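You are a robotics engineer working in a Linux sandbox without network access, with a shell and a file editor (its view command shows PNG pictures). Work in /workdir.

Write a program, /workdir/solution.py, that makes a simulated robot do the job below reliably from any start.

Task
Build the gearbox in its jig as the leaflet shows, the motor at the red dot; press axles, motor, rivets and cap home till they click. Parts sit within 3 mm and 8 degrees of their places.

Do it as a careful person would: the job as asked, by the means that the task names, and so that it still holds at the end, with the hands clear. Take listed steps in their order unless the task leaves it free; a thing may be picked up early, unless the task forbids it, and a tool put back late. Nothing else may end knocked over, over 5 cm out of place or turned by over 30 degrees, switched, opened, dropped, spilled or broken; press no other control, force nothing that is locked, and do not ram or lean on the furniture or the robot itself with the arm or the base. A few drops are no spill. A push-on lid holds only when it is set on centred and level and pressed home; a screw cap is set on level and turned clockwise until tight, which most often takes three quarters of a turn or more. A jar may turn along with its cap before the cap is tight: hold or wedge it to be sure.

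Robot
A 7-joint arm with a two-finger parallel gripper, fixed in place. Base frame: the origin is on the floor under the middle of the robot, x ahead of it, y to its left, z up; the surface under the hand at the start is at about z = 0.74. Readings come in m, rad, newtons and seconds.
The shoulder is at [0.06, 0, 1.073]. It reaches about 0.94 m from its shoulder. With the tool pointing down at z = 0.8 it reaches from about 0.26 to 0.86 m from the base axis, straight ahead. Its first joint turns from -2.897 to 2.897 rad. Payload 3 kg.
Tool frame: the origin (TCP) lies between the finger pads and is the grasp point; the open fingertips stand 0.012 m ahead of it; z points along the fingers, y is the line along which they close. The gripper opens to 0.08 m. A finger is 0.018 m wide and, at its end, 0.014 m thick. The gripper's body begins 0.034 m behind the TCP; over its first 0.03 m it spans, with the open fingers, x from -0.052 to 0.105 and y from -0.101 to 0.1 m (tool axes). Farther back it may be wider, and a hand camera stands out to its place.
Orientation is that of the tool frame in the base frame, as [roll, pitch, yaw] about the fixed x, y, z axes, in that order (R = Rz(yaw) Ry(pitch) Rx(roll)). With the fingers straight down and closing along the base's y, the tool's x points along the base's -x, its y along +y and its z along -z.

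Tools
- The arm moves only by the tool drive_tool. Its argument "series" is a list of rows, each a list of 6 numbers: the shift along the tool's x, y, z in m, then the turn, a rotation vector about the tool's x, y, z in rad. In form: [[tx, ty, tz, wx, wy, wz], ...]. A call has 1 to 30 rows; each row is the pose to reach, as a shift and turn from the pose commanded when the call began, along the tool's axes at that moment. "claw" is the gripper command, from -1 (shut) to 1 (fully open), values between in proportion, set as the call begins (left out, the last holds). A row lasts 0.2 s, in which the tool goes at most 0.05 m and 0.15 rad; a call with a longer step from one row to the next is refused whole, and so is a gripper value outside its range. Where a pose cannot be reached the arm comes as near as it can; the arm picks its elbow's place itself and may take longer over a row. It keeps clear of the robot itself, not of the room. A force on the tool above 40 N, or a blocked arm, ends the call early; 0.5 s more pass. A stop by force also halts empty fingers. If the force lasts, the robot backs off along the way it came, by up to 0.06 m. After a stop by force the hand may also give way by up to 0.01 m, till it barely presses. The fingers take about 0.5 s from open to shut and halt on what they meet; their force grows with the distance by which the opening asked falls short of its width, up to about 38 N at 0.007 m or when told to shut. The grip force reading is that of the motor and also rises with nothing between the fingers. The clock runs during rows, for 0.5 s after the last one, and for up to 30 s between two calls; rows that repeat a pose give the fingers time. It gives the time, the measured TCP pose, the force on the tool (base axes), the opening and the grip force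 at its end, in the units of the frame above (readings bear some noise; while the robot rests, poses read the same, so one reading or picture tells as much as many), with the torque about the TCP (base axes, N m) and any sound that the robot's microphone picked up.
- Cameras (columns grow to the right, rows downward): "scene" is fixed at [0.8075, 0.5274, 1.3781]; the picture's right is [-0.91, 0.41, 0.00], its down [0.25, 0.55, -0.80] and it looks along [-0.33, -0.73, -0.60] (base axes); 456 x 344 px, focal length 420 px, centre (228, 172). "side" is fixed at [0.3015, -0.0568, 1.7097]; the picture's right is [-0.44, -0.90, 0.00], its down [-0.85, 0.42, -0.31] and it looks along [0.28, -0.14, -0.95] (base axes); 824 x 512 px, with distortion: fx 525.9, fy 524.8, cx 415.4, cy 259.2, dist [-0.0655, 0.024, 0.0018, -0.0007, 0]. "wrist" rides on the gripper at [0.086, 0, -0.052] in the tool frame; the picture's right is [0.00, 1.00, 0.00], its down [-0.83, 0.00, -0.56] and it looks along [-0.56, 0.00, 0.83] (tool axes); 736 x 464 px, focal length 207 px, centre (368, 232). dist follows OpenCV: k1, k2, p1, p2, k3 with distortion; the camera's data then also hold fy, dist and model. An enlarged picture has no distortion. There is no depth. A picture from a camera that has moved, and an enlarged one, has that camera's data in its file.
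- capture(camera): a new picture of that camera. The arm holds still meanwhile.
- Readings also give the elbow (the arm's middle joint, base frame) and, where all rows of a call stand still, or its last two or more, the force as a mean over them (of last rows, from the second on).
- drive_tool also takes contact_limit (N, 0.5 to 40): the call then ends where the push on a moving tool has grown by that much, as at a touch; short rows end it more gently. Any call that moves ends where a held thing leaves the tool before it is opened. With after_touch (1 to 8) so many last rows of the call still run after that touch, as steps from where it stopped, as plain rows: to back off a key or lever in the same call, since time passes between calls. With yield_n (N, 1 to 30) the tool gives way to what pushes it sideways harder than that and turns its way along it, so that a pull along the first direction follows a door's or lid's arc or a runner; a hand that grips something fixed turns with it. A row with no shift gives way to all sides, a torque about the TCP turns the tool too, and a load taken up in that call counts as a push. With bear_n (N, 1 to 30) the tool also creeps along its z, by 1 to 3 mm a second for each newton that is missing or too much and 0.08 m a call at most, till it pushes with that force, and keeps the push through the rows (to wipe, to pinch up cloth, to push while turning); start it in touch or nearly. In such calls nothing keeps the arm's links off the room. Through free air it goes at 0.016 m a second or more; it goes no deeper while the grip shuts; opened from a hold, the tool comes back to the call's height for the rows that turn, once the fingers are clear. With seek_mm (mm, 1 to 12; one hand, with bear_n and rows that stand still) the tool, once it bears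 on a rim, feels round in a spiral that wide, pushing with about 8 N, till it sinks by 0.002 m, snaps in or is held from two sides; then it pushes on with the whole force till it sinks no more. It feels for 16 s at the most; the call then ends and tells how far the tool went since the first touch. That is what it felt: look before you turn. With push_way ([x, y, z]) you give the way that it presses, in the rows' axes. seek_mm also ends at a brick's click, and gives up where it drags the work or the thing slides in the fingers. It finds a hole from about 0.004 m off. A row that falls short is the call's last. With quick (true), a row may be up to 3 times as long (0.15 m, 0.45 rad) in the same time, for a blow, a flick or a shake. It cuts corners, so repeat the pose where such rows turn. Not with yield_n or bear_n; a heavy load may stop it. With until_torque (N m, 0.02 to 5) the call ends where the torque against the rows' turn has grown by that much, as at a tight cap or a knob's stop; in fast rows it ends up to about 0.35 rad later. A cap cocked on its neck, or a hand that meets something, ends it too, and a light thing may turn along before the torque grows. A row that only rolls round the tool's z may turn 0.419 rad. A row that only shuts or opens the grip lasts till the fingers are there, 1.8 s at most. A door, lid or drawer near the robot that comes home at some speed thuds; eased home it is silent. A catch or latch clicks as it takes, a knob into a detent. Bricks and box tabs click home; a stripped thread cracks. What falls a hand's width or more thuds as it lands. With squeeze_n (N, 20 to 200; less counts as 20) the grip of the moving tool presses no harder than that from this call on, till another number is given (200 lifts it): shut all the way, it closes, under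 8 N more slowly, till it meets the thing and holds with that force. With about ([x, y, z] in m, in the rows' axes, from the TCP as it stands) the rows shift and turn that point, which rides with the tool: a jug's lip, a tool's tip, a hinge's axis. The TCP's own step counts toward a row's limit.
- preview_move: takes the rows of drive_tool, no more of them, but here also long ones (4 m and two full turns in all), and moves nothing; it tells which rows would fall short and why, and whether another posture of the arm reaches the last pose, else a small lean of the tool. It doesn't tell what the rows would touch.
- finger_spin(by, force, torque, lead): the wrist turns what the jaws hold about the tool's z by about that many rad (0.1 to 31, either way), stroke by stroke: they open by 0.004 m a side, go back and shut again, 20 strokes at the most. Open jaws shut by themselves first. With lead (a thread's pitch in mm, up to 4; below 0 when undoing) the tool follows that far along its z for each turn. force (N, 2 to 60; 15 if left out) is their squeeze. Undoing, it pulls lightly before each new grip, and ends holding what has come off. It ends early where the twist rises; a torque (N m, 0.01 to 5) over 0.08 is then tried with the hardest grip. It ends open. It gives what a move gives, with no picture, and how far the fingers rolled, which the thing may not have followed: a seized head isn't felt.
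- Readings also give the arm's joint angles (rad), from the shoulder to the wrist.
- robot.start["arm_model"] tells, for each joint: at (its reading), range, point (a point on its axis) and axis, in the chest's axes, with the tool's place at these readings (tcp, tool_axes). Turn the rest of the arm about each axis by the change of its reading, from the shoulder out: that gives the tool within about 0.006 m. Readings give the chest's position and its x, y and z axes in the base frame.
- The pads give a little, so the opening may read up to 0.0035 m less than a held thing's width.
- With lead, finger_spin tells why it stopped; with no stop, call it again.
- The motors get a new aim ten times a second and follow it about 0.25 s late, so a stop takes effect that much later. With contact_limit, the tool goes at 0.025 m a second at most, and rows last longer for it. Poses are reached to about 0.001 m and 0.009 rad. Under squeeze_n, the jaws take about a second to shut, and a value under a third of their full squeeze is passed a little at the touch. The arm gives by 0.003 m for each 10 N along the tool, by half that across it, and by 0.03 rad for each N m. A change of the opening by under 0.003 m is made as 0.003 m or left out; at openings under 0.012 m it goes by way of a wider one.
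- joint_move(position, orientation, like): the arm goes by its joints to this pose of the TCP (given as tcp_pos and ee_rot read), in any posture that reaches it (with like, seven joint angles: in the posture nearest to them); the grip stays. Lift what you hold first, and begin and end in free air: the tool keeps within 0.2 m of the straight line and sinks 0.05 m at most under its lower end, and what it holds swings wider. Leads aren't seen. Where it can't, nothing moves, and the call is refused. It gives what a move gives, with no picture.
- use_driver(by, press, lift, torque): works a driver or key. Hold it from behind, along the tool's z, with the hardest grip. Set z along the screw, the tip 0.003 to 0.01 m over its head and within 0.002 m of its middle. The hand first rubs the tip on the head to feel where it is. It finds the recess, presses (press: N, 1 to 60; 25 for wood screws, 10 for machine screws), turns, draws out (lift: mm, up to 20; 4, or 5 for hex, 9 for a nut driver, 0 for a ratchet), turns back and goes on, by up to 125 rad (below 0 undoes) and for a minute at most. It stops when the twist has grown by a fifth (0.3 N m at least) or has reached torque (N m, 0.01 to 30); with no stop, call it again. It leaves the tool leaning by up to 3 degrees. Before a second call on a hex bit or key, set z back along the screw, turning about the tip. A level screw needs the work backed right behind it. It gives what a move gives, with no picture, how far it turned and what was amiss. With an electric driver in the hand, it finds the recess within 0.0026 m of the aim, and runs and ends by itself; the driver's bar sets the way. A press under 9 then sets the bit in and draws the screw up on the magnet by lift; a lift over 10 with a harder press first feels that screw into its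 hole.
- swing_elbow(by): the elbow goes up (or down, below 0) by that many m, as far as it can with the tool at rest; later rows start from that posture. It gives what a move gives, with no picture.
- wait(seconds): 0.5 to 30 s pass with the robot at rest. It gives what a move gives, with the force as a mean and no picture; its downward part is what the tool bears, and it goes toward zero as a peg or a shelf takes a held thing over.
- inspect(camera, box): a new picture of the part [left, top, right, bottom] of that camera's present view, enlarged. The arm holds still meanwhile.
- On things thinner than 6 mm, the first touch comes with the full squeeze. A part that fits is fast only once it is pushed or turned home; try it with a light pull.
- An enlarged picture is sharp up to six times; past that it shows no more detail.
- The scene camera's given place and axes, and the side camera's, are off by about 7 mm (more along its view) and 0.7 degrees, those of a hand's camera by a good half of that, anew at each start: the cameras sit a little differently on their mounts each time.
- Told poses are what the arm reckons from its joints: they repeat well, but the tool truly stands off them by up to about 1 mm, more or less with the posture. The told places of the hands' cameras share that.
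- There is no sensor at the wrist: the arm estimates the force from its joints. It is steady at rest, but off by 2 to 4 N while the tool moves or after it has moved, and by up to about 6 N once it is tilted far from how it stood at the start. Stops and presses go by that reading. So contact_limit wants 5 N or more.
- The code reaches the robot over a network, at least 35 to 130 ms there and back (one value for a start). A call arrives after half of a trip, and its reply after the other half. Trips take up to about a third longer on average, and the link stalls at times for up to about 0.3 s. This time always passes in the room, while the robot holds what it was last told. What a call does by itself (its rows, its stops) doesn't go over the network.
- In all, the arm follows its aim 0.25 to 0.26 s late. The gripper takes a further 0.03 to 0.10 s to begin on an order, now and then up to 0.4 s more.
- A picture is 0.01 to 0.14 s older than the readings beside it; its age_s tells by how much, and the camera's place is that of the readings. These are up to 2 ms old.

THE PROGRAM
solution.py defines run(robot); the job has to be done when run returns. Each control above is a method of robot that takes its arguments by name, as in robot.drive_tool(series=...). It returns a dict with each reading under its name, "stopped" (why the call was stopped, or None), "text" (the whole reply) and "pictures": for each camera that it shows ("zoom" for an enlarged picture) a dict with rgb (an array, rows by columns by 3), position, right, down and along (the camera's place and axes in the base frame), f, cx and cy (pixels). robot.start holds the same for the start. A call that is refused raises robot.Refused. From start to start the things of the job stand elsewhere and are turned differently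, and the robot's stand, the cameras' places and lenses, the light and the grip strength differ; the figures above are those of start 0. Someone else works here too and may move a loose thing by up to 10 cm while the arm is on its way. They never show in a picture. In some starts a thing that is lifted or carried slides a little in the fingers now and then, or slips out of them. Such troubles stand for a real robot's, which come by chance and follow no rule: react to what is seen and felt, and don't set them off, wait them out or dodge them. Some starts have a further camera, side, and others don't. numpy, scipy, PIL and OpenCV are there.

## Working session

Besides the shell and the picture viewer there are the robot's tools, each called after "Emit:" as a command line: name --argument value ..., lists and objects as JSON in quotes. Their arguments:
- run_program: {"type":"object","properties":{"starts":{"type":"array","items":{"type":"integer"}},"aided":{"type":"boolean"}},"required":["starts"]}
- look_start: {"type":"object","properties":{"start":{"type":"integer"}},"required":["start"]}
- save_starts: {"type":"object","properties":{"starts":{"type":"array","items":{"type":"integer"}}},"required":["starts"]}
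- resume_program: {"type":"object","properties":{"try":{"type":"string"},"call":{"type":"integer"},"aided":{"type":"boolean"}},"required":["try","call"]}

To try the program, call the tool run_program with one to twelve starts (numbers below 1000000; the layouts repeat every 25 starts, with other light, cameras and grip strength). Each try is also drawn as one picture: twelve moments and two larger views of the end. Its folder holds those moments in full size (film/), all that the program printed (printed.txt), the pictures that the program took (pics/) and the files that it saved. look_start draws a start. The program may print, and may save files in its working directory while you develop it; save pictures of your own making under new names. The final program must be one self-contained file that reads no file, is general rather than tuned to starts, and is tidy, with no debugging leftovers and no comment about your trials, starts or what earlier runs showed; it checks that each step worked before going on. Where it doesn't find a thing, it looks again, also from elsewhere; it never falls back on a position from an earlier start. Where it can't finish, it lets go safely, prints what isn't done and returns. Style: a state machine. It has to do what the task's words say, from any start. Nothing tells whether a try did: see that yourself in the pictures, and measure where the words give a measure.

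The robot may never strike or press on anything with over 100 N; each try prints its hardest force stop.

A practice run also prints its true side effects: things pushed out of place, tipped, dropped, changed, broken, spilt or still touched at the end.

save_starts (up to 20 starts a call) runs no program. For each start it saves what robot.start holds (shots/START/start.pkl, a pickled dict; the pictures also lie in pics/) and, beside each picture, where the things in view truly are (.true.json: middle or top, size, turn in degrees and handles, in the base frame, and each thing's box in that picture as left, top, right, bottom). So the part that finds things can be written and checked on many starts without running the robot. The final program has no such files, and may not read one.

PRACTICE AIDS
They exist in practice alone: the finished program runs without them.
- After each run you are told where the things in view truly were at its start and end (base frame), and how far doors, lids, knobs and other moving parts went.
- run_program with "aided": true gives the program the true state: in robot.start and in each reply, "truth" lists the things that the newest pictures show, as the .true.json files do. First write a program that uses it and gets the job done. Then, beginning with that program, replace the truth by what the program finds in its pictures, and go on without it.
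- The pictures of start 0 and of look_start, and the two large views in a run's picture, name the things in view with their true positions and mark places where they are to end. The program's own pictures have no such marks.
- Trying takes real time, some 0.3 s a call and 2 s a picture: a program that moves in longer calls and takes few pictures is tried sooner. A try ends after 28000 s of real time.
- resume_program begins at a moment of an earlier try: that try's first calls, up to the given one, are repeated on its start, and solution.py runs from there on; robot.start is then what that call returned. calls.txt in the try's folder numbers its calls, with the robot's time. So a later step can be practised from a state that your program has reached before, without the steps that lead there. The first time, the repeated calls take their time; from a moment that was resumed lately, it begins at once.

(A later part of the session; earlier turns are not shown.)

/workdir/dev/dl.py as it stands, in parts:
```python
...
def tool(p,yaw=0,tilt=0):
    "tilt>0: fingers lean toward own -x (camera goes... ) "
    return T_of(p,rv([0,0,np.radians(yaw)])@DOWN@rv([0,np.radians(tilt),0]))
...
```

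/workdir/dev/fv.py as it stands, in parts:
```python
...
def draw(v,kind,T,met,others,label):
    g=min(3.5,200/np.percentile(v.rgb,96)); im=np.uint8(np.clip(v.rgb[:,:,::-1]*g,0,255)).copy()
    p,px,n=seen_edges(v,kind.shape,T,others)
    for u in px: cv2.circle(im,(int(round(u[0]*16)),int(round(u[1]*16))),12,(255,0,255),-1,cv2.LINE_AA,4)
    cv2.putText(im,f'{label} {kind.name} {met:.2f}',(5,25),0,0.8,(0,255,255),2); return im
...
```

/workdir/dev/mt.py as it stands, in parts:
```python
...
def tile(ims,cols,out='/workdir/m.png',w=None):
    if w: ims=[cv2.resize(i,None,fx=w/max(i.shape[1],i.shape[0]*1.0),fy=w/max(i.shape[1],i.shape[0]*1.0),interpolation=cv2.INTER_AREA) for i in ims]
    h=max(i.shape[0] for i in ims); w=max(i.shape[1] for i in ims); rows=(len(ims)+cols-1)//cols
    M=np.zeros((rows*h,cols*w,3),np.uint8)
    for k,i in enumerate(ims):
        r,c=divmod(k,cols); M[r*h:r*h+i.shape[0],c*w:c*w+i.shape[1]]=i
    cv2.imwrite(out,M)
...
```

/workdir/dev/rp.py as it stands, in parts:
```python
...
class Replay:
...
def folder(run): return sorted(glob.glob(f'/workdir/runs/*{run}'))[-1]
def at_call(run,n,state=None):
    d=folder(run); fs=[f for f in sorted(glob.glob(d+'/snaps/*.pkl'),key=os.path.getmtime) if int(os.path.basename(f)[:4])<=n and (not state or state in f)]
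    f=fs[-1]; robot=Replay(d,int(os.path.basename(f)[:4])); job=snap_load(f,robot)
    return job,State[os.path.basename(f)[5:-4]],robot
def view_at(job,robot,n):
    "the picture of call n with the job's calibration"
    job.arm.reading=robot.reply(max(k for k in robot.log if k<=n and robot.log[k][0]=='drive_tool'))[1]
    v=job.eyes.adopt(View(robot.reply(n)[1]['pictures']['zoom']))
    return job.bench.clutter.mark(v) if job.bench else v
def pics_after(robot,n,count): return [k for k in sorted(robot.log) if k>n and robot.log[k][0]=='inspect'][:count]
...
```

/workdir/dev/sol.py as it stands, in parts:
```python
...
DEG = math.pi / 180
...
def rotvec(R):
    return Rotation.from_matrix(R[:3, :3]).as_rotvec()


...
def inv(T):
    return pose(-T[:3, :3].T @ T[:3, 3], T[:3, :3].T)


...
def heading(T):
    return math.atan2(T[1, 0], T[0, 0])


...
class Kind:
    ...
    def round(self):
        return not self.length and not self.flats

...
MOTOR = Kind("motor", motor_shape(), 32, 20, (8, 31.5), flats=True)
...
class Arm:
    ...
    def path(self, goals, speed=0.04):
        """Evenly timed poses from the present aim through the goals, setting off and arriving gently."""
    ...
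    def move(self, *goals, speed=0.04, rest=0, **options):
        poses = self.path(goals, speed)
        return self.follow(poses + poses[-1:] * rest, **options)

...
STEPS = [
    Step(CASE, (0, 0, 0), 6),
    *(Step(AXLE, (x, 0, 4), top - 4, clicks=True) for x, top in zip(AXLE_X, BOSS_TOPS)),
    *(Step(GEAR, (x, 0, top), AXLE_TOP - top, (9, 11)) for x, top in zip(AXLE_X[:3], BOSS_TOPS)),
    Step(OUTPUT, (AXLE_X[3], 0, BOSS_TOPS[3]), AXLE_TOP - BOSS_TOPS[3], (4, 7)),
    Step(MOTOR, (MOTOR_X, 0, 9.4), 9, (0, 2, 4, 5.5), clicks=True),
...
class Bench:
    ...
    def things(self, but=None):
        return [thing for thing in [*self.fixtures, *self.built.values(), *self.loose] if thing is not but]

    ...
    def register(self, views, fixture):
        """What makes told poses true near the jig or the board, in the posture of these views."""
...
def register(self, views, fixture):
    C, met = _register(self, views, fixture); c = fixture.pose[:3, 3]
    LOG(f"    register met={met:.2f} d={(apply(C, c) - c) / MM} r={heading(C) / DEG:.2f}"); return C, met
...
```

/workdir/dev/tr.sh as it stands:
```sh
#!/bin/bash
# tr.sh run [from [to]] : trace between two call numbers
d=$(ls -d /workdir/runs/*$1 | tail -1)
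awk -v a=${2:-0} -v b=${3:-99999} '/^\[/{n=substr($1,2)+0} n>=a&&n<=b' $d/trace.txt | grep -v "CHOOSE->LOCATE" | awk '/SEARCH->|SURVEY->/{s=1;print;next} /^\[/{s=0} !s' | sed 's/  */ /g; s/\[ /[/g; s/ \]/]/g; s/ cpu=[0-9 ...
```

```bash
cd /workdir; W=130 dev/tr.sh 020_start5 288 315 | grep -v "PLAN->\|RELEASE->";  W=130 dev/tr.sh 020_start11 245 275 | grep -v "PLAN->\|RELEASE->"; W=130 dev/tr.sh 020_start11 314 345 | grep -v "PLAN->\|RELEASE->"
```

```text
[288] ALIGN->INSERT motor b=[-320.77 -100.82 52.44] t0 seat[0.2 19.03 0.27] t=480
 register met=0.73 d=[-0.01 0.99 -0.01] r=-0.18
 hand 0.67 0.67 0.49 0.47 0.45 d=[-1.12 -0.12 -0.26] r=[0.36 -0.58 0.04]
[291] INSERT->PRESS motor b=[-320.77 -100.82 52.44] t0 seat[0.2 19.03 0.27] t=483
[292] PRESS->RELEASE motor b=[-320.77 -100.82 52.44] t0 seat[0.2 19.03 0.27] t=492
 #293 [] pop p=[368.4 578.9 793.9] F=[0. 2. 9.] 
 #294 [] p=[368.5 579.1 793.6] F=[1. 2. 14.] 
 #295 [] p=[368.4 579.1 793.5] F=[1. 2. 22.] 
 #296 [] p=[368.4 579.1 793.3] F=[0. 2. 27.] 
 #297 [] p=[368.4 579. 793.2] F=[1. 3. 31.] 
 #298 [] p=[368.3 579. 793.2] F=[1. 3. 33.] 
[301] CHECK->PLAN motor b=[-320.66 -100.88 35.04] t1 seat[0.1 1.63 0.67] t=495
 register met=0.76 d=[0.74 0.39 0.07] r=-0.03
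 fit motor met=0.79 d=[-0.09 0.04 1.63] r=[0.44 0.51 0.04]
[303] PICK->INSERT motor b=[-320.66 -100.88 35.04] t1 seat[0.1 1.63 0.67] gap=18.5 t=504
 fit motor met=0.78 d=[-0.54 -0.55 -0.03] r=[0.07 0.1 -0.19]
[308] INSERT->PRESS motor b=[-320.66 -100.88 35.04] t1 seat[0.1 1.63 0.67] t=505
[309] PRESS->RELEASE motor b=[-320.66 -100.88 35.04] t1 seat[0.1 1.63 0.67] t=509
 #310 [] p=[367.8 579.5 795.9] F=[2. 0. 9.] 
 #311 [] snap p=[368. 579.2 794.5] F=[2. -1. 14.] 
[314] CHECK->CHOOSE motor b=[-320.57 -100.85 33.41] t0 seat[0. 0. 0.] t=512
 register met=0.76 d=[0.71 0.97 0.05] r=-0.03
 fit motor met=0.77 d=[-0.05 0.05 0.32] r=[0.06 0.13 -0.02]
[245] ALIGN->INSERT motor b=[-327.1 -100.59 53.15] t0 seat[0.29 19.67 0.21] t=419
 register met=0.80 d=[0.54 1.95 -0.85] r=0.18
 hand 0.72 0.68 0.74 0.75 0.77 d=[-0.47 -0.01 -0.8] r=[0.08 -1.59 0.08]
[248] INSERT->RELEASE motor b=[-327.1 -100.59 53.15] t0 seat[0.29 19.67 0.21] t=424
 #249 ['contact_limit=7'] row 6: the force on the tool p=[620.7 205.9 799.9] F=[0. 2. 1.] 
[254] CHECK->PLAN motor b=[-327.41 -100.23 37.2] t3 seat[0.37 3.72 3.] t=427
 register met=0.76 d=[0.23 1.87 -1.11] r=0.04
 fit motor met=0.38 d=[0.05 0.25 0.2] r=[-2.33 0.29 0.5]
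 fit motor met=0.40 d=[0.05 0.32 -0.35] r=[-2.64 0.32 0.14]
 fit motor met=0.40 d=[0.07 0.37 -1.28] r=[-2.94 0.58 0.07]
[256] PICK->INSERT motor b=[-327.41 -100.23 37.2] t3 seat[0.37 3.72 3.] gap=17.7 t=438
 fit motor met=0.54 d=[-0.36 -1.13 -0.04] r=[-1.16 -0.04 0.12]
[261] INSERT->PRESS motor b=[-327.41 -100.23 37.2] t3 seat[0.37 3.72 3.] t=440
 #262 ['contact_limit=7'] row 4: the force on the tool p=[620.4 199.9 798.3] F=[-0. 1. 2.] 
[262] PRESS->RELEASE motor b=[-327.41 -100.23 37.2] t3 seat[0.37 3.72 3.] t=450
 #263 [] p=[620.2 199.9 798.2] F=[-1. 1. 9.] 
 #264 [] p=[620.1 199.9 798.2] F=[-0. -0. 17.] 
 #265 [] p=[620.1 199.9 798.1] F=[-1. -0. 25.] 
 #266 [] p=[620.4 199.9 796.7] F=[-3. -1. 29.] 
 #267 [] p=[620.3 200. 796.5] F=[-4. -2. 32.] 
 #268 [] p=[620.3 200.1 796.5] F=[-2. -0. 31.] 
 #269 [] p=[620.3 200.1 796.4] F=[-2. -1. 33.] 
[272] CHECK->PLAN motor b=[-327.11 -100.11 36.63] t4 seat[0.21 3.15 4.36] t=453
 register met=0.80 d=[0.9 1.09 0.] r=0.02
 fit motor met=0.48 d=[0.22 0.11 1.54] r=[2.16 1.45 -1.1]
 fit motor met=0.59 d=[0.2 0.06 0.65] r=[-4.15 1.23 -0.57]
[274] PICK->INSERT motor b=[-327.11 -100.11 36.63] t4 seat[0.21 3.15 4.36] gap=18.0 t=463
 fit motor met=0.52 d=[-0.46 -0.82 -0.02] r=[-0.96 0.84 -1.32]
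[314] ALIGN->INSERT motor b=[-326.83 -100.47 52.36] t0 seat[0.26 18.88 0.25] t=513
 register met=0.79 d=[1.13 0.67 0.1] r=0.02
 hand 0.44 0.45 0.45 0.47 0.38 d=[-0.4 1.03 0.1] r=[-1.79 -0.41 0.19]
[317] INSERT->PRESS motor b=[-326.83 -100.47 52.36] t0 seat[0.26 18.88 0.25] t=516
[318] PRESS->RELEASE motor b=[-326.83 -100.47 52.36] t0 seat[0.26 18.88 0.25] t=525
 #319 [] p=[619.9 200.7 796.1] F=[-0. 3. 13.] 
 #320 [] p=[619.9 201. 796.] F=[-3. 2. 22.] 
 #321 [] p=[619.6 201.7 795.6] F=[-2. 4. 30.] 
 #322 [] p=[619.5 202.1 795.2] F=[-4. 3. 34.] 
 #323 [] p=[619.5 202.1 794.7] F=[-2. 5. 36.] 
 #324 [] p=[619.6 202.2 794.6] F=[-2. 4. 38.] 
 #325 [] p=[619.8 201.8 794.8] F=[-2. 3. 8.] 
[327] CHECK->PLAN motor b=[-327.16 -100.21 34.98] t3 seat[0.15 1.5 2.67] t=529
 register met=0.83 d=[0.52 0.93 -0.16] r=0.15
 fit motor met=0.48 d=[0.09 0.12 1.5] r=[-2.59 -0.64 0.18]
[329] PICK->INSERT motor b=[-327.16 -100.21 34.98] t3 seat[0.15 1.5 2.67] gap=17.4 t=538
 fit motor met=0.47 d=[-0.13 -1.13 -0.08] r=[-0.31 0.3 -1.09]
[334] INSERT->PRESS motor b=[-327.16 -100.21 34.98] t3 seat[0.15 1.5 2.67] t=539
[335] PRESS->RELEASE motor b=[-327.16 -100.21 34.98] t3 seat[0.15 1.5 2.67] t=547
 #336 [] p=[620.8 198.9 796.2] F=[-1. 1. 12.] 
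 #337 [] p=[620.7 198.9 796.2] F=[-3. -2. 21.] 
 #338 [] p=[620.4 198.7 796.] F=[-4. -1. 29.] 
 #339 [] p=[620.4 198.6 795.9] F=[-3. -0. 33.] 
 #340 [] p=[620.4 198.6 795.8] F=[-4. -1. 35.] 
[343] CHECK->CHOOSE motor b=[-327.04 -100.31 33.48] t0 seat[0. 0. 0.] t=550
 register met=0.82 d=[0.3 1.16 -0.3] r=0.13
 fit motor met=0.48 d=[0.09 0.05 0.52] r=[-2.01 0.38 -0.49]
[345] LOCATE->PLAN red sleeve b=[188.04 106.99 8.93] t0 t=561
 identify red sleeve score=0.92 d=[0.49 0.07 0.57] tilt=0
```

```bash
cd /workdir/dev; PW=560 python fv.py 020_start11 272:CHECK 274:PICK 314:ALIGN 343:CHECK > /dev/null 2>&1; python - <<'E'
from fv import *
ims=[]
for run,ns in (('020_start11',(256,274,345)),('020_start5',(303,316)),('020_start0',(284,))):
    R=Replay(folder(run),0)
    for n in ns:
        k=max(k for k in R.files if k<=n); im=cv2.imread(R.files[k]); g=min(3,200/np.percentile(im,95)); im=np.uint8(np.clip(im*g,0,255)); cv2.putText(im,f'{run} {k}',(5,25),0,0.8,(0,255,255),2); ims.append(im)
tile(ims,3,w=640)
E
```

```text
(no output)
```

View /workdir/m.png

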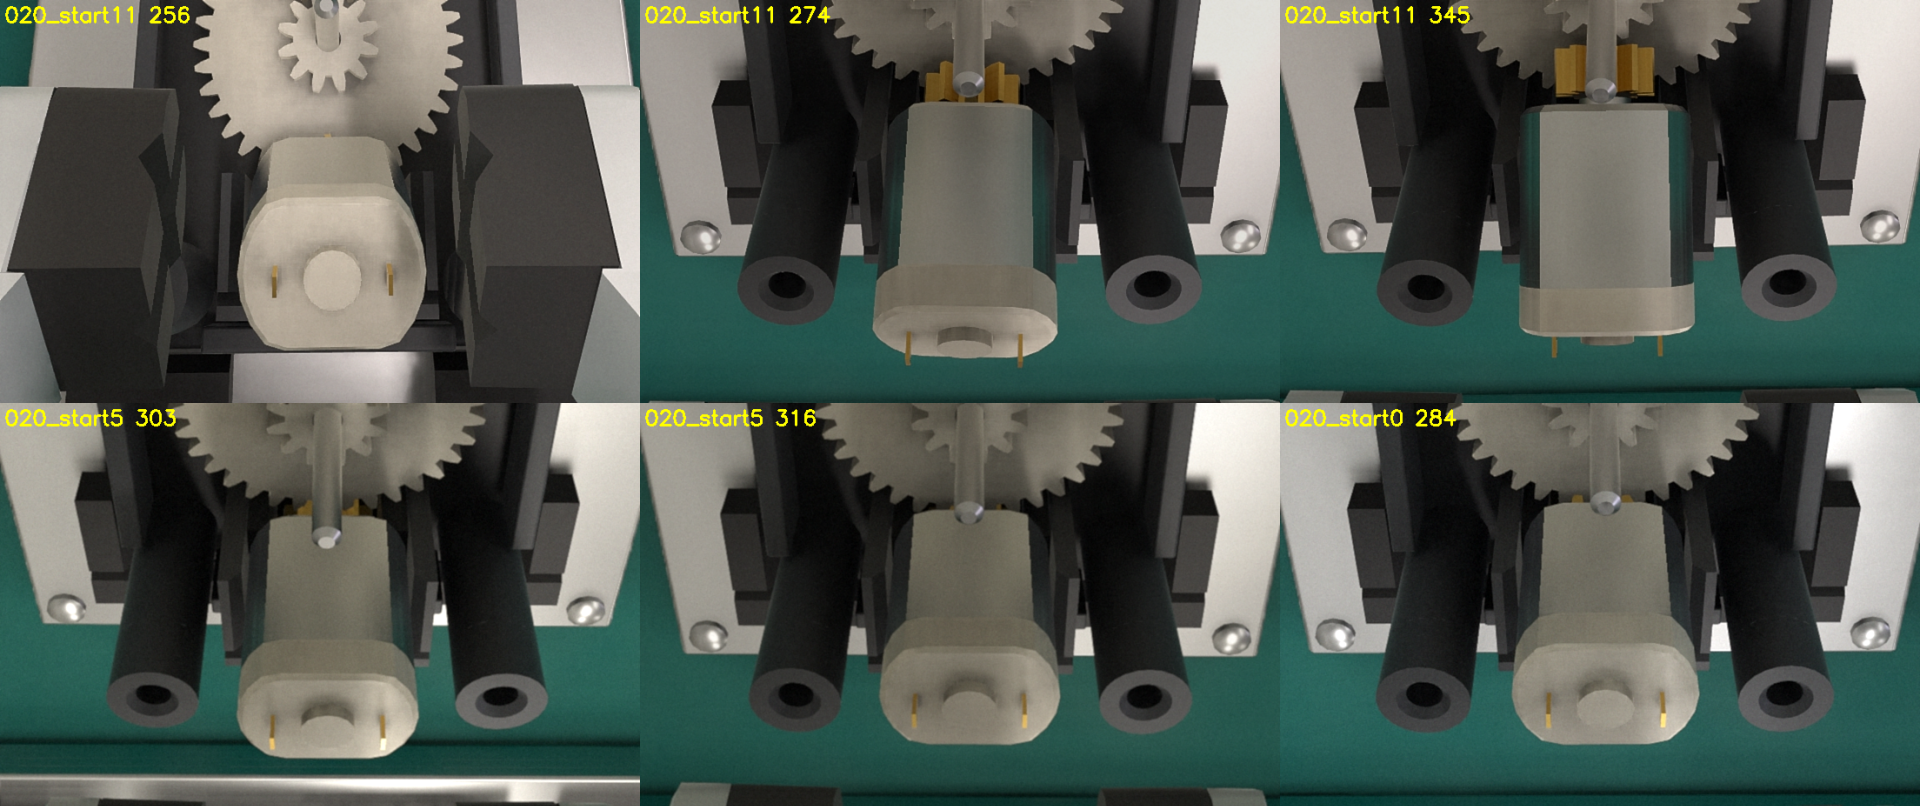

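```bash
cd /workdir/dev; cat > t25.py <<'E'
from dims import *
def pairs(run,lo,hi):
    d=folder(run); out=[]
    for f in sorted(glob.glob(d+'/snaps/*_ALIGN.pkl')+glob.glob(d+'/snaps/*_CHECK.pkl')):
        n=int(os.path.basename(f)[:4])
        if lo<=n<=hi:
            job,st,robot=at_call(run,n,f[-9:-4])
            if job.move.goal.name=='holder': continue
            vs=[view_at(job,robot,k) for k in pics_after(robot,robot.n,2)]
            if job.held is not None: job.part.pose=vs[0].tool@job.held
            yield n,job,vs
if __name__=='__main__':
  ms=STEPS[9]
  for run,lo,hi in (('020_start0',284,612),('020_start2',285,628),('020_start5',316,430)):
    V=[];O=[]
    for n,job,vs in pairs(run,lo,hi):
        b=job.bench; m=b.built.pop(ms); b.loose.append(m); C,met=b.register(vs,b.jig)
        for v in vs: v.pose=C@v.pose; v.hand=v.hand+[t.solid for t in b.things(m)]; V.append(v)
    seat=b.seat(ms); T,met=base(V,MOTOR,seat,(2,2,2,1,1,2),(1,.6,.4,.25,.15)); R=inv(b.seat(STEPS[0]))@T
    print(run,len(V),met,R[:3,3]*1000,rotvec(R)/DEG,sorted({round(heading(inv(seat)@v.tool)/DEG/20)*20 for v in V}))
  ims=[]
  for run,n in (('020_start11',220),('020_start0',227),('020_start8',211)):
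    job,st,robot=at_call(run,n,'LOCATE'); vs=[view_at(job,robot,k) for k in pics_after(robot,robot.n,2)]; p=job.part
    sc,T=ib(p.kind,p.middle,vs,job.bench.things(p),job.bench.floor,p.pose); ims+=[draw(v,MOTOR,T,sc,[],run) for v in vs]
  tile(ims,3,w=640)
E
python t25.py
```

```text
020_start0 50 0.6169595368307733 [-53.123  -0.029   8.734] [-0.064 -0.133  0.12 ] [-180, -100, -80, -40, -20, 20, 80, 100, 180]
020_start2 54 0.600834037062054 [-53.07   -0.045   8.781] [-0.123  0.144 -1.19 ] [-180, -100, -80, -40, -20, 0, 40, 100, 180]
020_start5 24 0.5905567144453502 [-53.014  -0.037   8.751] [ 0.395 -0.106  1.019] [-180, -40, -20]
```

View /workdir/m.png

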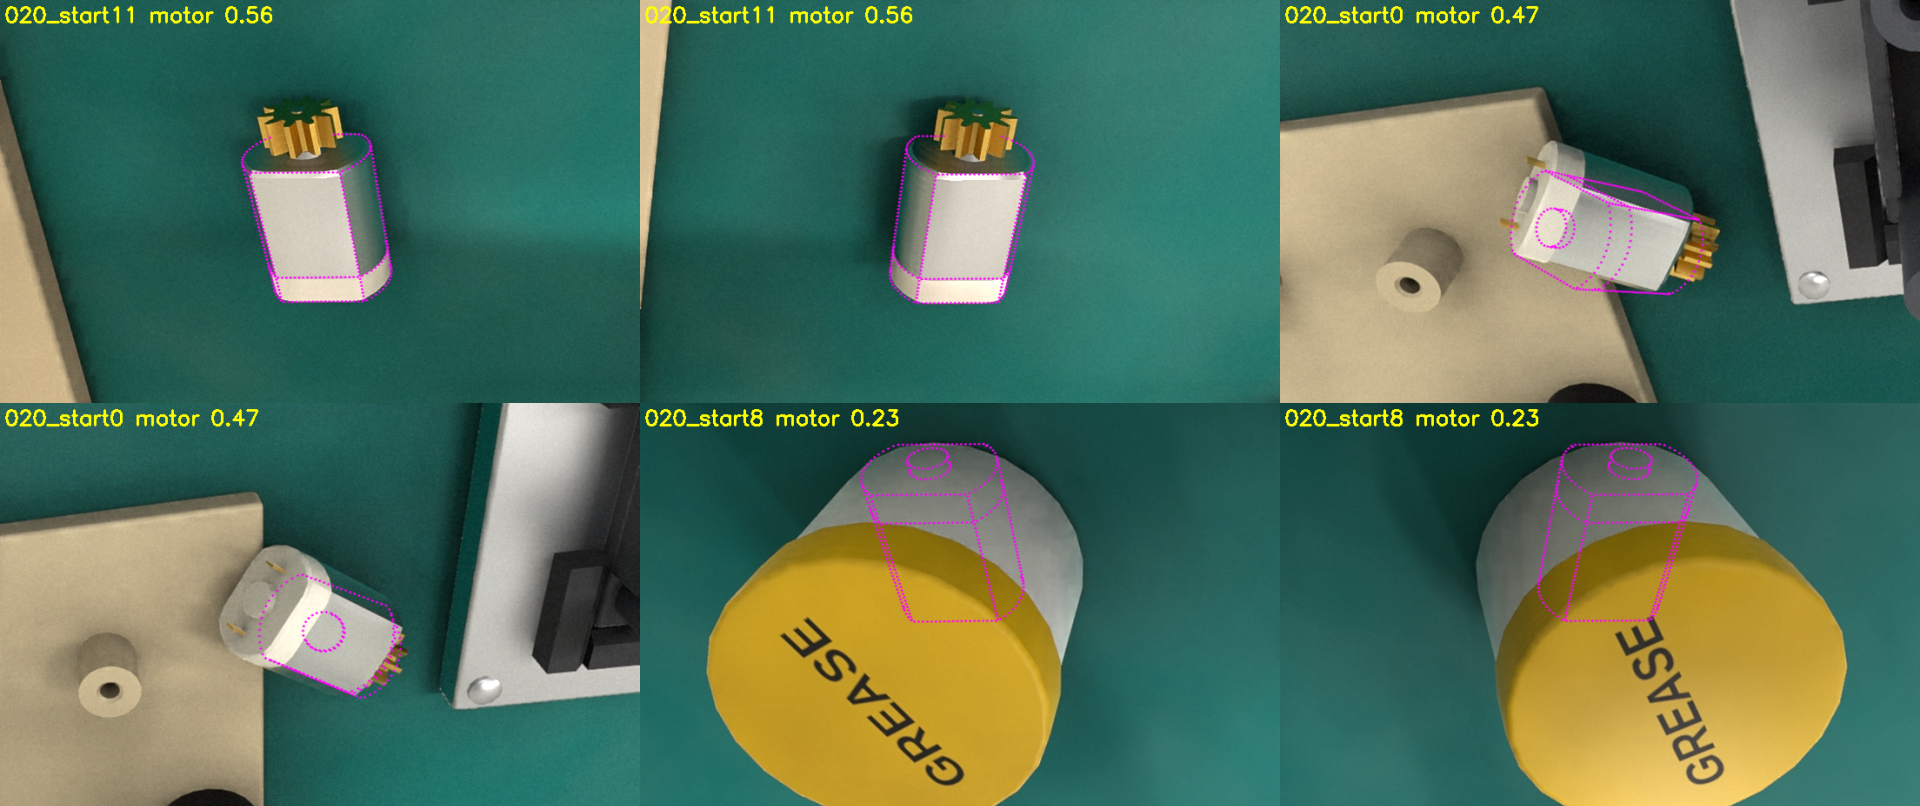

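```bash
cd /workdir; ls; wc -l src/*
```

```text
build.py
dev
m.png
m2.png
mont.py
pics
runs
shots
solution.py
src
start0
summ.py
    97 src/a_head.py
   147 src/b_shape.py
   159 src/c_models.py
   198 src/d_view.py
   189 src/e_arm.py
   240 src/f_plan.py
   103 src/g_eyes.py
   281 src/h_find.py
   219 src/i_bench.py
   468 src/j_job.py
  2101 total
```

```bash
cd /workdir; cat src/a_head.py src/b_shape.py src/c_models.py
```

```text
"""Builds the note feed gearbox in its jig, in the order of the leaflet."""
import itertools
import math
import re
from collections import Counter
from dataclasses import dataclass, replace
from enum import Enum, auto
from functools import cached_property

import cv2
import numpy as np
from scipy import fft, ndimage
from scipy.spatial.transform import Rotation

MM = 1e-3
DEG = math.pi / 180
EX, EY, EZ = np.eye(3)


# ---------------------------------------------------------------- poses

def unit(v):
    v = np.asarray(v, float)
    return v / (np.linalg.norm(v, axis=-1, keepdims=True) + 1e-12)


def rot(vec):
    return cv2.Rodrigues(np.asarray(vec, float))[0]


def rotvec(R):
    return Rotation.from_matrix(R[:3, :3]).as_rotvec()


def pose(p=(0, 0, 0), R=None):
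    T = np.eye(4)
    T[:3, 3] = p
    if R is not None:
        T[:3, :3] = R
    return T


def flat_pose(x, y, z, yaw):
    return pose((x, y, z), rot(EZ * yaw))


def inv(T):
    return pose(-T[:3, :3].T @ T[:3, 3], T[:3, :3].T)


def apply(T, points):
    return np.asarray(points, float) @ T[:3, :3].T + T[:3, 3]


def at(T, x=0.0, y=0.0, z=0.0):
    """The place of a point that is given in mm in the frame T."""
    return apply(T, np.array([x, y, z]) * MM)


def moved(T, shift):
    return pose(T[:3, 3] + shift, T[:3, :3])


def nudged(T, step):
    """T shifted by step[:3] and turned by step[3:] about its origin, in the parent's axes."""
    return pose(T[:3, 3] + step[:3], rot(step[3:]) @ T[:3, :3])


def heading(T):
    return math.atan2(T[1, 0], T[0, 0])


def wrap(angle):
    return (angle + math.pi) % (2 * math.pi) - math.pi


def direction(angle):
    return np.array([math.cos(angle), math.sin(angle), 0.0])


def angle_between(a, b):
    return math.acos(np.clip(np.dot(unit(a), unit(b)), -1, 1))


def frame_along(z, x=None):
    """Axes whose z is given and whose x lies as near to the given one as it can."""
    z = unit(z)
    if x is None or np.linalg.norm(np.cross(z, unit(x))) < 1e-3:
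        x = EX if abs(z[0]) < 0.8 else EY
    y = unit(np.cross(z, x))
    return np.column_stack([np.cross(y, z), y, z])


def distance(a, b):
    return float(np.linalg.norm(np.asarray(a) - np.asarray(b)))


# ---------------------------------------------------------------- solids

def circle(count):
    angles = np.arange(count) * 2 * math.pi / count
    return np.column_stack([np.cos(angles), np.sin(angles), 0 * angles])


class Shape:
    """A rigid body made of upright cones and prisms. Sizes are given in mm and kept in m."""

    def __init__(self, spacing=1.5, *colours):
        self.spacing = spacing * MM
        self.brush = colours
        self.colours = []
        self.cones = []
        self.prisms = []
        self.outlines = []
        self.blocks = []
        self.points = np.zeros((0, 3))
        self.tangents = np.zeros((0, 3))

    def paint(self, *colours):
        """Sets the colours in which the next blocks may show."""
        self.brush = colours
        return self

    def _block(self, corners):
        self.blocks.append(np.array(corners) * MM)
        self.colours.append(self.brush)

    def _add(self, points, tangents):
        self.points = np.vstack([self.points, points])
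        self.tangents = np.vstack([self.tangents, tangents])
        return self

    def ring(self, r, z, x=0.0, y=0.0):
        radial = circle(max(12, int(2 * math.pi * r * MM / self.spacing)))
        return self._add((radial * r + (x, y, z)) * MM, np.cross(EZ, radial))

    def line(self, a, b):
        a, b = np.array(a) * MM, np.array(b) * MM
        n = max(1, int(distance(a, b) / self.spacing))
        t = (np.arange(n)[:, None] + 0.5) / n
        return self._add(a + t * (b - a), np.tile(unit(b - a), (n, 1)))

    def cone(self, r, z0, z1, x=0.0, y=0.0, r1=None, rims=(True, True), outline=True):
        r1 = r if r1 is None else r1
        self.cones.append(np.array([x, y, r, r1, z0, z1]) * MM)
        if outline:
            self.outlines.append((*self.cones[-1], 1.0))
        self._block(np.vstack([circle(20) * r + (x, y, z0), circle(20) * r1 + (x, y, z1)]))
        for drawn, radius, z in zip(rims, (r, r1), (z0, z1)):
            if drawn:
                self.ring(radius, z, x, y)
        return self

    def prism(self, corners, z0, z1, rims=(True, True), uprights=None):
        """Corners run counter-clockwise; uprights lists those whose upright edge shows."""
        corners = np.array(corners, float)
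        following = np.roll(corners, -1, axis=0)
        normals = unit(np.column_stack([following[:, 1] - corners[:, 1], corners[:, 0] - following[:, 0]]))
        normals = np.vstack([np.column_stack([normals, 0 * normals[:, 0]]), -EZ, EZ])
        offsets = np.r_[(normals[:-2, :2] * corners).sum(1), -z0, z1] * MM
        self.prisms.append((normals, offsets))
        self._block([(*corner, z) for z in (z0, z1) for corner in corners])
        for i, (a, b) in enumerate(zip(corners, following)):
            for drawn, z in zip(rims, (z0, z1)):
                if drawn:
                    self.line((*a, z), (*b, z))
            if uprights is None or i in uprights:
                self.line((*a, z0), (*a, z1))
        return self

    def box(self, xs, ys, zs, **options):
        (x0, x1), (y0, y1) = sorted(xs), sorted(ys)
        return self.prism([(x0, y0), (x1, y0), (x1, y1), (x0, y1)], *zs, **options)

    def barrel(self, r, half, z0, z1, rims=(True, True)):
        """A cylinder with two flats, at x = half and x = -half."""
        angles = np.linspace(-1, 1, 9) * math.asin(half / r)
        side = np.column_stack([-np.sin(angles), np.cos(angles)]) * r
        self.outlines.append((0.0, 0.0, r * MM, r * MM, z0 * MM, z1 * MM, half / r))
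        return self.prism(np.vstack([side, -side]), z0, z1, rims, uprights=(0, 8, 9, 17))

    def teeth(self, count, z0, z1, phase=0.0):
        """A gear of module 1: its solid core, the top edges of its teeth and the feet of their tips."""
        r = count / 2
        flank = [(r - 1.25, 0.8 + count / 180), (r, 0.78), (r + 1, 0.35)]
        tooth = [(x, -y, 0) for x, y in flank] + [(x, y, 0) for x, y in flank[::-1]]
        corners = [rot(EZ * 2 * math.pi * (i + phase) / count) @ corner for i in range(count) for corner in tooth]
        for i, (a, b) in enumerate(zip(corners, corners[1:] + corners[:1])):
            for z in (z0, z1) if i % 6 == 2 and z0 == 0 else (z1,):
                self.line(a + z * EZ, b + z * EZ)
        return self.cone(r - 1.25, z0, z1, rims=(False, False), outline=False)

    def include(self, other, shift=(0, 0, 0), rims=True):
        """Adds another body, shifted by some mm."""
        x, y, z = shift = np.array(shift) * MM
        self.cones += [cone + (x, y, 0, 0, z, z) for cone in other.cones]
        self.outlines += [np.add(outline, (x, y, 0, 0, z, z, 0)) for outline in other.outlines]
        self.prisms += [(normals, offsets + normals @ shift) for normals, offsets in other.prisms]
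        return self._add(other.points + shift, other.tangents) if rims else self

    @cached_property
    def corners(self):
        return np.vstack(self.blocks)

    def edges(self, eye):
        """Points and tangents of all edges, with the cones' outlines as seen from eye."""
        points, tangents = [self.points], [self.tangents]
        for x, y, r0, r1, z0, z1, widest in self.outlines:
            away = math.hypot(eye[0] - x, eye[1] - y)
            cosine = (r0 + (r1 - r0) * (eye[2] - z0) / (z1 - z0)) / max(away, 1e-9)
            if abs(cosine) > 0.97:
                continue
            n = max(1, int((z1 - z0) / self.spacing))
            t = (np.arange(n)[:, None] + 0.5) / n
            for side in (-1, 1):
                radial = direction(math.atan2(eye[1] - y, eye[0] - x) + side * math.acos(cosine))
                a, b = radial * r0 + (x, y, z0), radial * r1 + (x, y, z1)
                if abs(radial[0]) <= widest:
                    points.append(a + t * (b - a))
                    tangents.append(np.tile(unit(b - a), (n, 1)))
        return np.vstack(points), np.vstack(tangents)

    def hides(self, points, eye, grow=-0.15 * MM):
        """Which of the points this body hides from eye."""
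        ray = eye - points
        hidden = np.zeros(len(points), bool)
        rise = np.where(np.abs(ray[:, 2]) < 1e-9, 1e-9, ray[:, 2])
        for x, y, r0, r1, z0, z1 in self.cones:
            ta, tb = (z0 - grow - points[:, 2]) / rise, (z1 + grow - points[:, 2]) / rise
            lo, hi = np.maximum(np.minimum(ta, tb), 0), np.minimum(np.maximum(ta, tb), 1)
            start = points[:, :2] - (x, y)
            nearest = -(start * ray[:, :2]).sum(1) / ((ray[:, :2] ** 2).sum(1) + 1e-12)
            t = np.clip(nearest, lo, np.maximum(lo, hi))
            radius = r0 + (r1 - r0) * np.clip((points[:, 2] + t * rise - z0) / (z1 - z0), 0, 1)
            hidden |= (lo < hi) & (np.linalg.norm(start + t[:, None] * ray[:, :2], axis=1) < radius + grow)
        for normals, offsets in self.prisms:
            speed = ray @ normals.T
            speed[np.abs(speed) < 1e-12] = 1e-12
            t = (offsets + grow - points @ normals.T) / speed
            lo = np.where(speed < 0, t, 0).max(1).clip(0)
            hidden |= lo < np.where(speed > 0, t, 1).min(1).clip(None, 1)
        return hidden


# ---------------------------------------------------------------- the kit (sizes in mm)

AXLE_X = (-30, -6, 18, 42)
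BOSS_TOPS = (10, 14, 18, 22)
POSTS = ((-60.5, -21), (-60.5, 21), (60.5, -21), (60.5, 21))
MOTOR_X = -52
AXLE_CUPS = [(-126 + 36 * i, -58) for i in range(4)]
RIVET_CUPS = [(18 + 36 * i, -58) for i in range(4)]
GEAR_PEGS = [(-125 + 50 * i, 55) for i in range(4)]
MOTOR_RING = (-125, -2)
JIG_TOP = 8
RED_DOT = (-82.7, 0, JIG_TOP)
LEAFLET_LEAN = 28 * DEG
SIDES = (-1, 1)
TOP_ONLY, NO_RIMS = (False, True), (False, False)
MIRROR = ("pale", "beige", "mat", "dark")


def board_shape():
    shape = Shape(2.0, "beige").box((-155, 155), (-85, 85), (0, 6))
    for place in AXLE_CUPS:
        shape.cone(5.5, 6, 17, *place).ring(2.36, 17, *place)
    for place in RIVET_CUPS:
        shape.cone(4.4, 6, 18, *place).ring(2.4, 18, *place)
    for place in GEAR_PEGS:
        shape.cone(5.8, 6, 14, *place)
    return shape.paint("beige", "dark").cone(9.4, 6, 17, *MOTOR_RING).ring(6.4, 17, *MOTOR_RING)


def jig_shape():
    shape = Shape(2.0, "pale").box((-87.5, 87.5), (-45.5, 45.5), (0, 8))
    shape.paint("red").cone(4, 7, 8, RED_DOT[0], rims=TOP_ONLY, outline=False).paint("dark", "pale")
    for x, y in itertools.product(SIDES, SIDES):
        for chamfer, zs, rims in ((0, (8, 12), (True, False)), (2, (12, 14), TOP_ONLY)):
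            shape.box((54.4 * x, 75.4 * x), ((27.4 + chamfer) * y, 34.4 * y), zs, rims=rims)
            shape.box(((68.4 + chamfer) * x, 75.4 * x), (13.4 * y, 34.4 * y), zs, rims=rims)
    return shape


def case_shape():
    shape = Shape(1.5, "dark").box((-68, 68), (-27, 27), (0, 4))
    shape.box((65.2, 68), (-16, 16), (4, 14), rims=TOP_ONLY)
    shape.box((-64.7, -61), (-10.3, 10.3), (4, 25), rims=TOP_ONLY, uprights=())
    for side in SIDES:
        shape.box((-55, 55), (24.2 * side, 27 * side), (4, 14), rims=TOP_ONLY)
        shape.box((-61, -48), (10.3 * side, 13 * side), (4, 25), rims=TOP_ONLY)
    for place in POSTS:
        shape.cone(5.5, 4, 34, *place).ring(3.1, 34, *place)
    for x, top in zip(AXLE_X, BOSS_TOPS):
        shape.cone(4.1, 4, top, x).ring(2.45, top, x)
    return shape


def plate_shape():
    shape = Shape(1.5, "sky").box((-68, 68), (-27, 27), (0, 3)).ring(11.63, 3, MOTOR_X).ring(4.76, 3, AXLE_X[3])
    for place in POSTS:
        shape.ring(2.36, 3, *place)
    for x in AXLE_X[:3]:
        shape.ring(2.03, 3, x)
    return shape


def rest_shape():
    shape = Shape(1.5, "beige").box((-48, 48), (-8, 8), (0, 9))
    for side in SIDES:
        shape.box((30.5 * side, 38.5 * side), (-32, 32), (0, 9))
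    return shape


def wheel_shape(colour):
    return Shape(0.8, colour).cone(16.75, 0, 3, outline=False).cone(19, 0, 3, outline=False)


def with_shaft(shape):
    return shape.cone(3.9, 3, 27).cone(2.5, 27, 33)


def axle_shape():
    shape = Shape(0.6, "pale").cone(0.8, 0, 0.7, r1=1.5).cone(1.5, 32.3, 33, r1=0.8)
    return shape.paint(*MIRROR).cone(1.5, 0.7, 32.3, rims=NO_RIMS)


def motor_shape():
    shape = Shape(0.7, "pale").barrel(10.1, 7.2, 26.7, 31.7).cone(3, 31.7, 33.5)
    shape.paint(*MIRROR).barrel(10.1, 7.2, 7, 26.7, rims=(True, False))
    return shape.paint("brass", "yellow").cone(4.6, 0, 6.5, rims=NO_RIMS, outline=False)


@dataclass(eq=False)
class Kind:
    """A sort of thing. Its z points up in the gearbox, from its underside."""
    name: str
    shape: Shape
    height: float = 0.0
    width: float = 0.0      # between the pads
    band: tuple = ()        # the stretch of z that the pads may hold
    length: float = 0.0     # of the flat sides that the pads hold; 0 for a small part
    shelf: float = 0.0      # the top of a wheel that the fingers must stay above
    flips: bool = False     # alike at both ends
    flats: bool = False     # a small part that is not round
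    toothed: Shape = None   # a gear's shape with its teeth
    pitch: float = 0.0      # the turn in degrees after which the teeth repeat

    @property
    def round(self):
        return not self.length and not self.flats

    @cached_property
    def radius(self):
        """Of the ball about its middle that holds it, in m."""
        return float(np.linalg.norm(self.shape.corners - EZ * self.height / 2 * MM, axis=1).max())


@dataclass(eq=False)
class Thing:
    kind: Kind
    pose: np.ndarray

    @property
    def middle(self):
        return at(self.pose, z=self.kind.height / 2)

    @property
    def solid(self):
        return self.kind.shape, self.pose

    @property
    def blocks(self):
        return [apply(self.pose, block) for block in self.kind.shape.blocks]

    def hides(self, points, eye):
        return self.kind.shape.hides(apply(inv(self.pose), points), apply(inv(self.pose), eye))


def sleeve(colour, height):
    shape = Shape(0.5, colour).cone(5, 0, height).ring(2.7, 0).ring(2.7, height)
    return Kind(colour + " sleeve", shape, height, 9.6, (0, height), flips=True)


BOARD, JIG, REST = Kind("board", board_shape()), Kind("jig", jig_shape()), Kind("plate rest", rest_shape())
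CASE = Kind("case", case_shape(), 34, 54, (1, 14), length=110)
POST = Kind("post", Shape().cone(5.5, 25, 34), 34, 11, (25, 34), shelf=25)
PLATE = Kind("plate", plate_shape(), 3, 54, (0, 3), length=136)
AXLE = Kind("axle", axle_shape(), 33, 3, (1, 32), flips=True)
GEAR = Kind("white gear", wheel_shape("pale").cone(4.75, 3, 7.5, outline=False).ring(7, 7.5).ring(1.7, 7.5),
            7.5, 10.5, (3, 7.5), shelf=3, toothed=Shape(0.8).teeth(36, 0, 3, 0.5).teeth(12, 3, 7.5).ring(1.7, 7.5), pitch=30)
OUTPUT = Kind("output gear", with_shaft(wheel_shape("orange")), 33, 7.8, (3, 27), shelf=3,
              toothed=with_shaft(Shape(0.8).teeth(36, 0, 3)), pitch=10)
MOTOR = Kind("motor", motor_shape(), 32, 20, (8, 31.5), flats=True)
SLEEVES = [sleeve("red", 16), sleeve("yellow", 12), sleeve("blue", 8)]
RIVET = Kind("rivet", Shape(0.5, "dark").cone(1.8, 0.6, 9).cone(4.75, 9, 15.4), 16, 9.5, (9, 16))
ROLLER = Kind("roller", Shape(0.8, "dark").cone(10.9, 0, 12).ring(4.6, 0).ring(4.6, 12), 12, 21, (0, 12), flips=True)
CAP = Kind("cap", Shape(0.6, "green").cone(7, 0, 8).cone(7, 8, 9, r1=6, rims=TOP_ONLY).ring(2.7, 0), 9, 14, (0, 8.5))

# A finger, with x outward from its pad and y toward its tip: what it hides, and the edges that show best.
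FINGER = Shape().box((0, 14.5), (-6.5, 11.5), (-9, 9)).prism([(8, -6), (12, -40), (28, -40), (28, -20), (15, -5)], -11, 11)
PALM = Shape().box((-53, 22), (-104, 104), (-100, -34))
```

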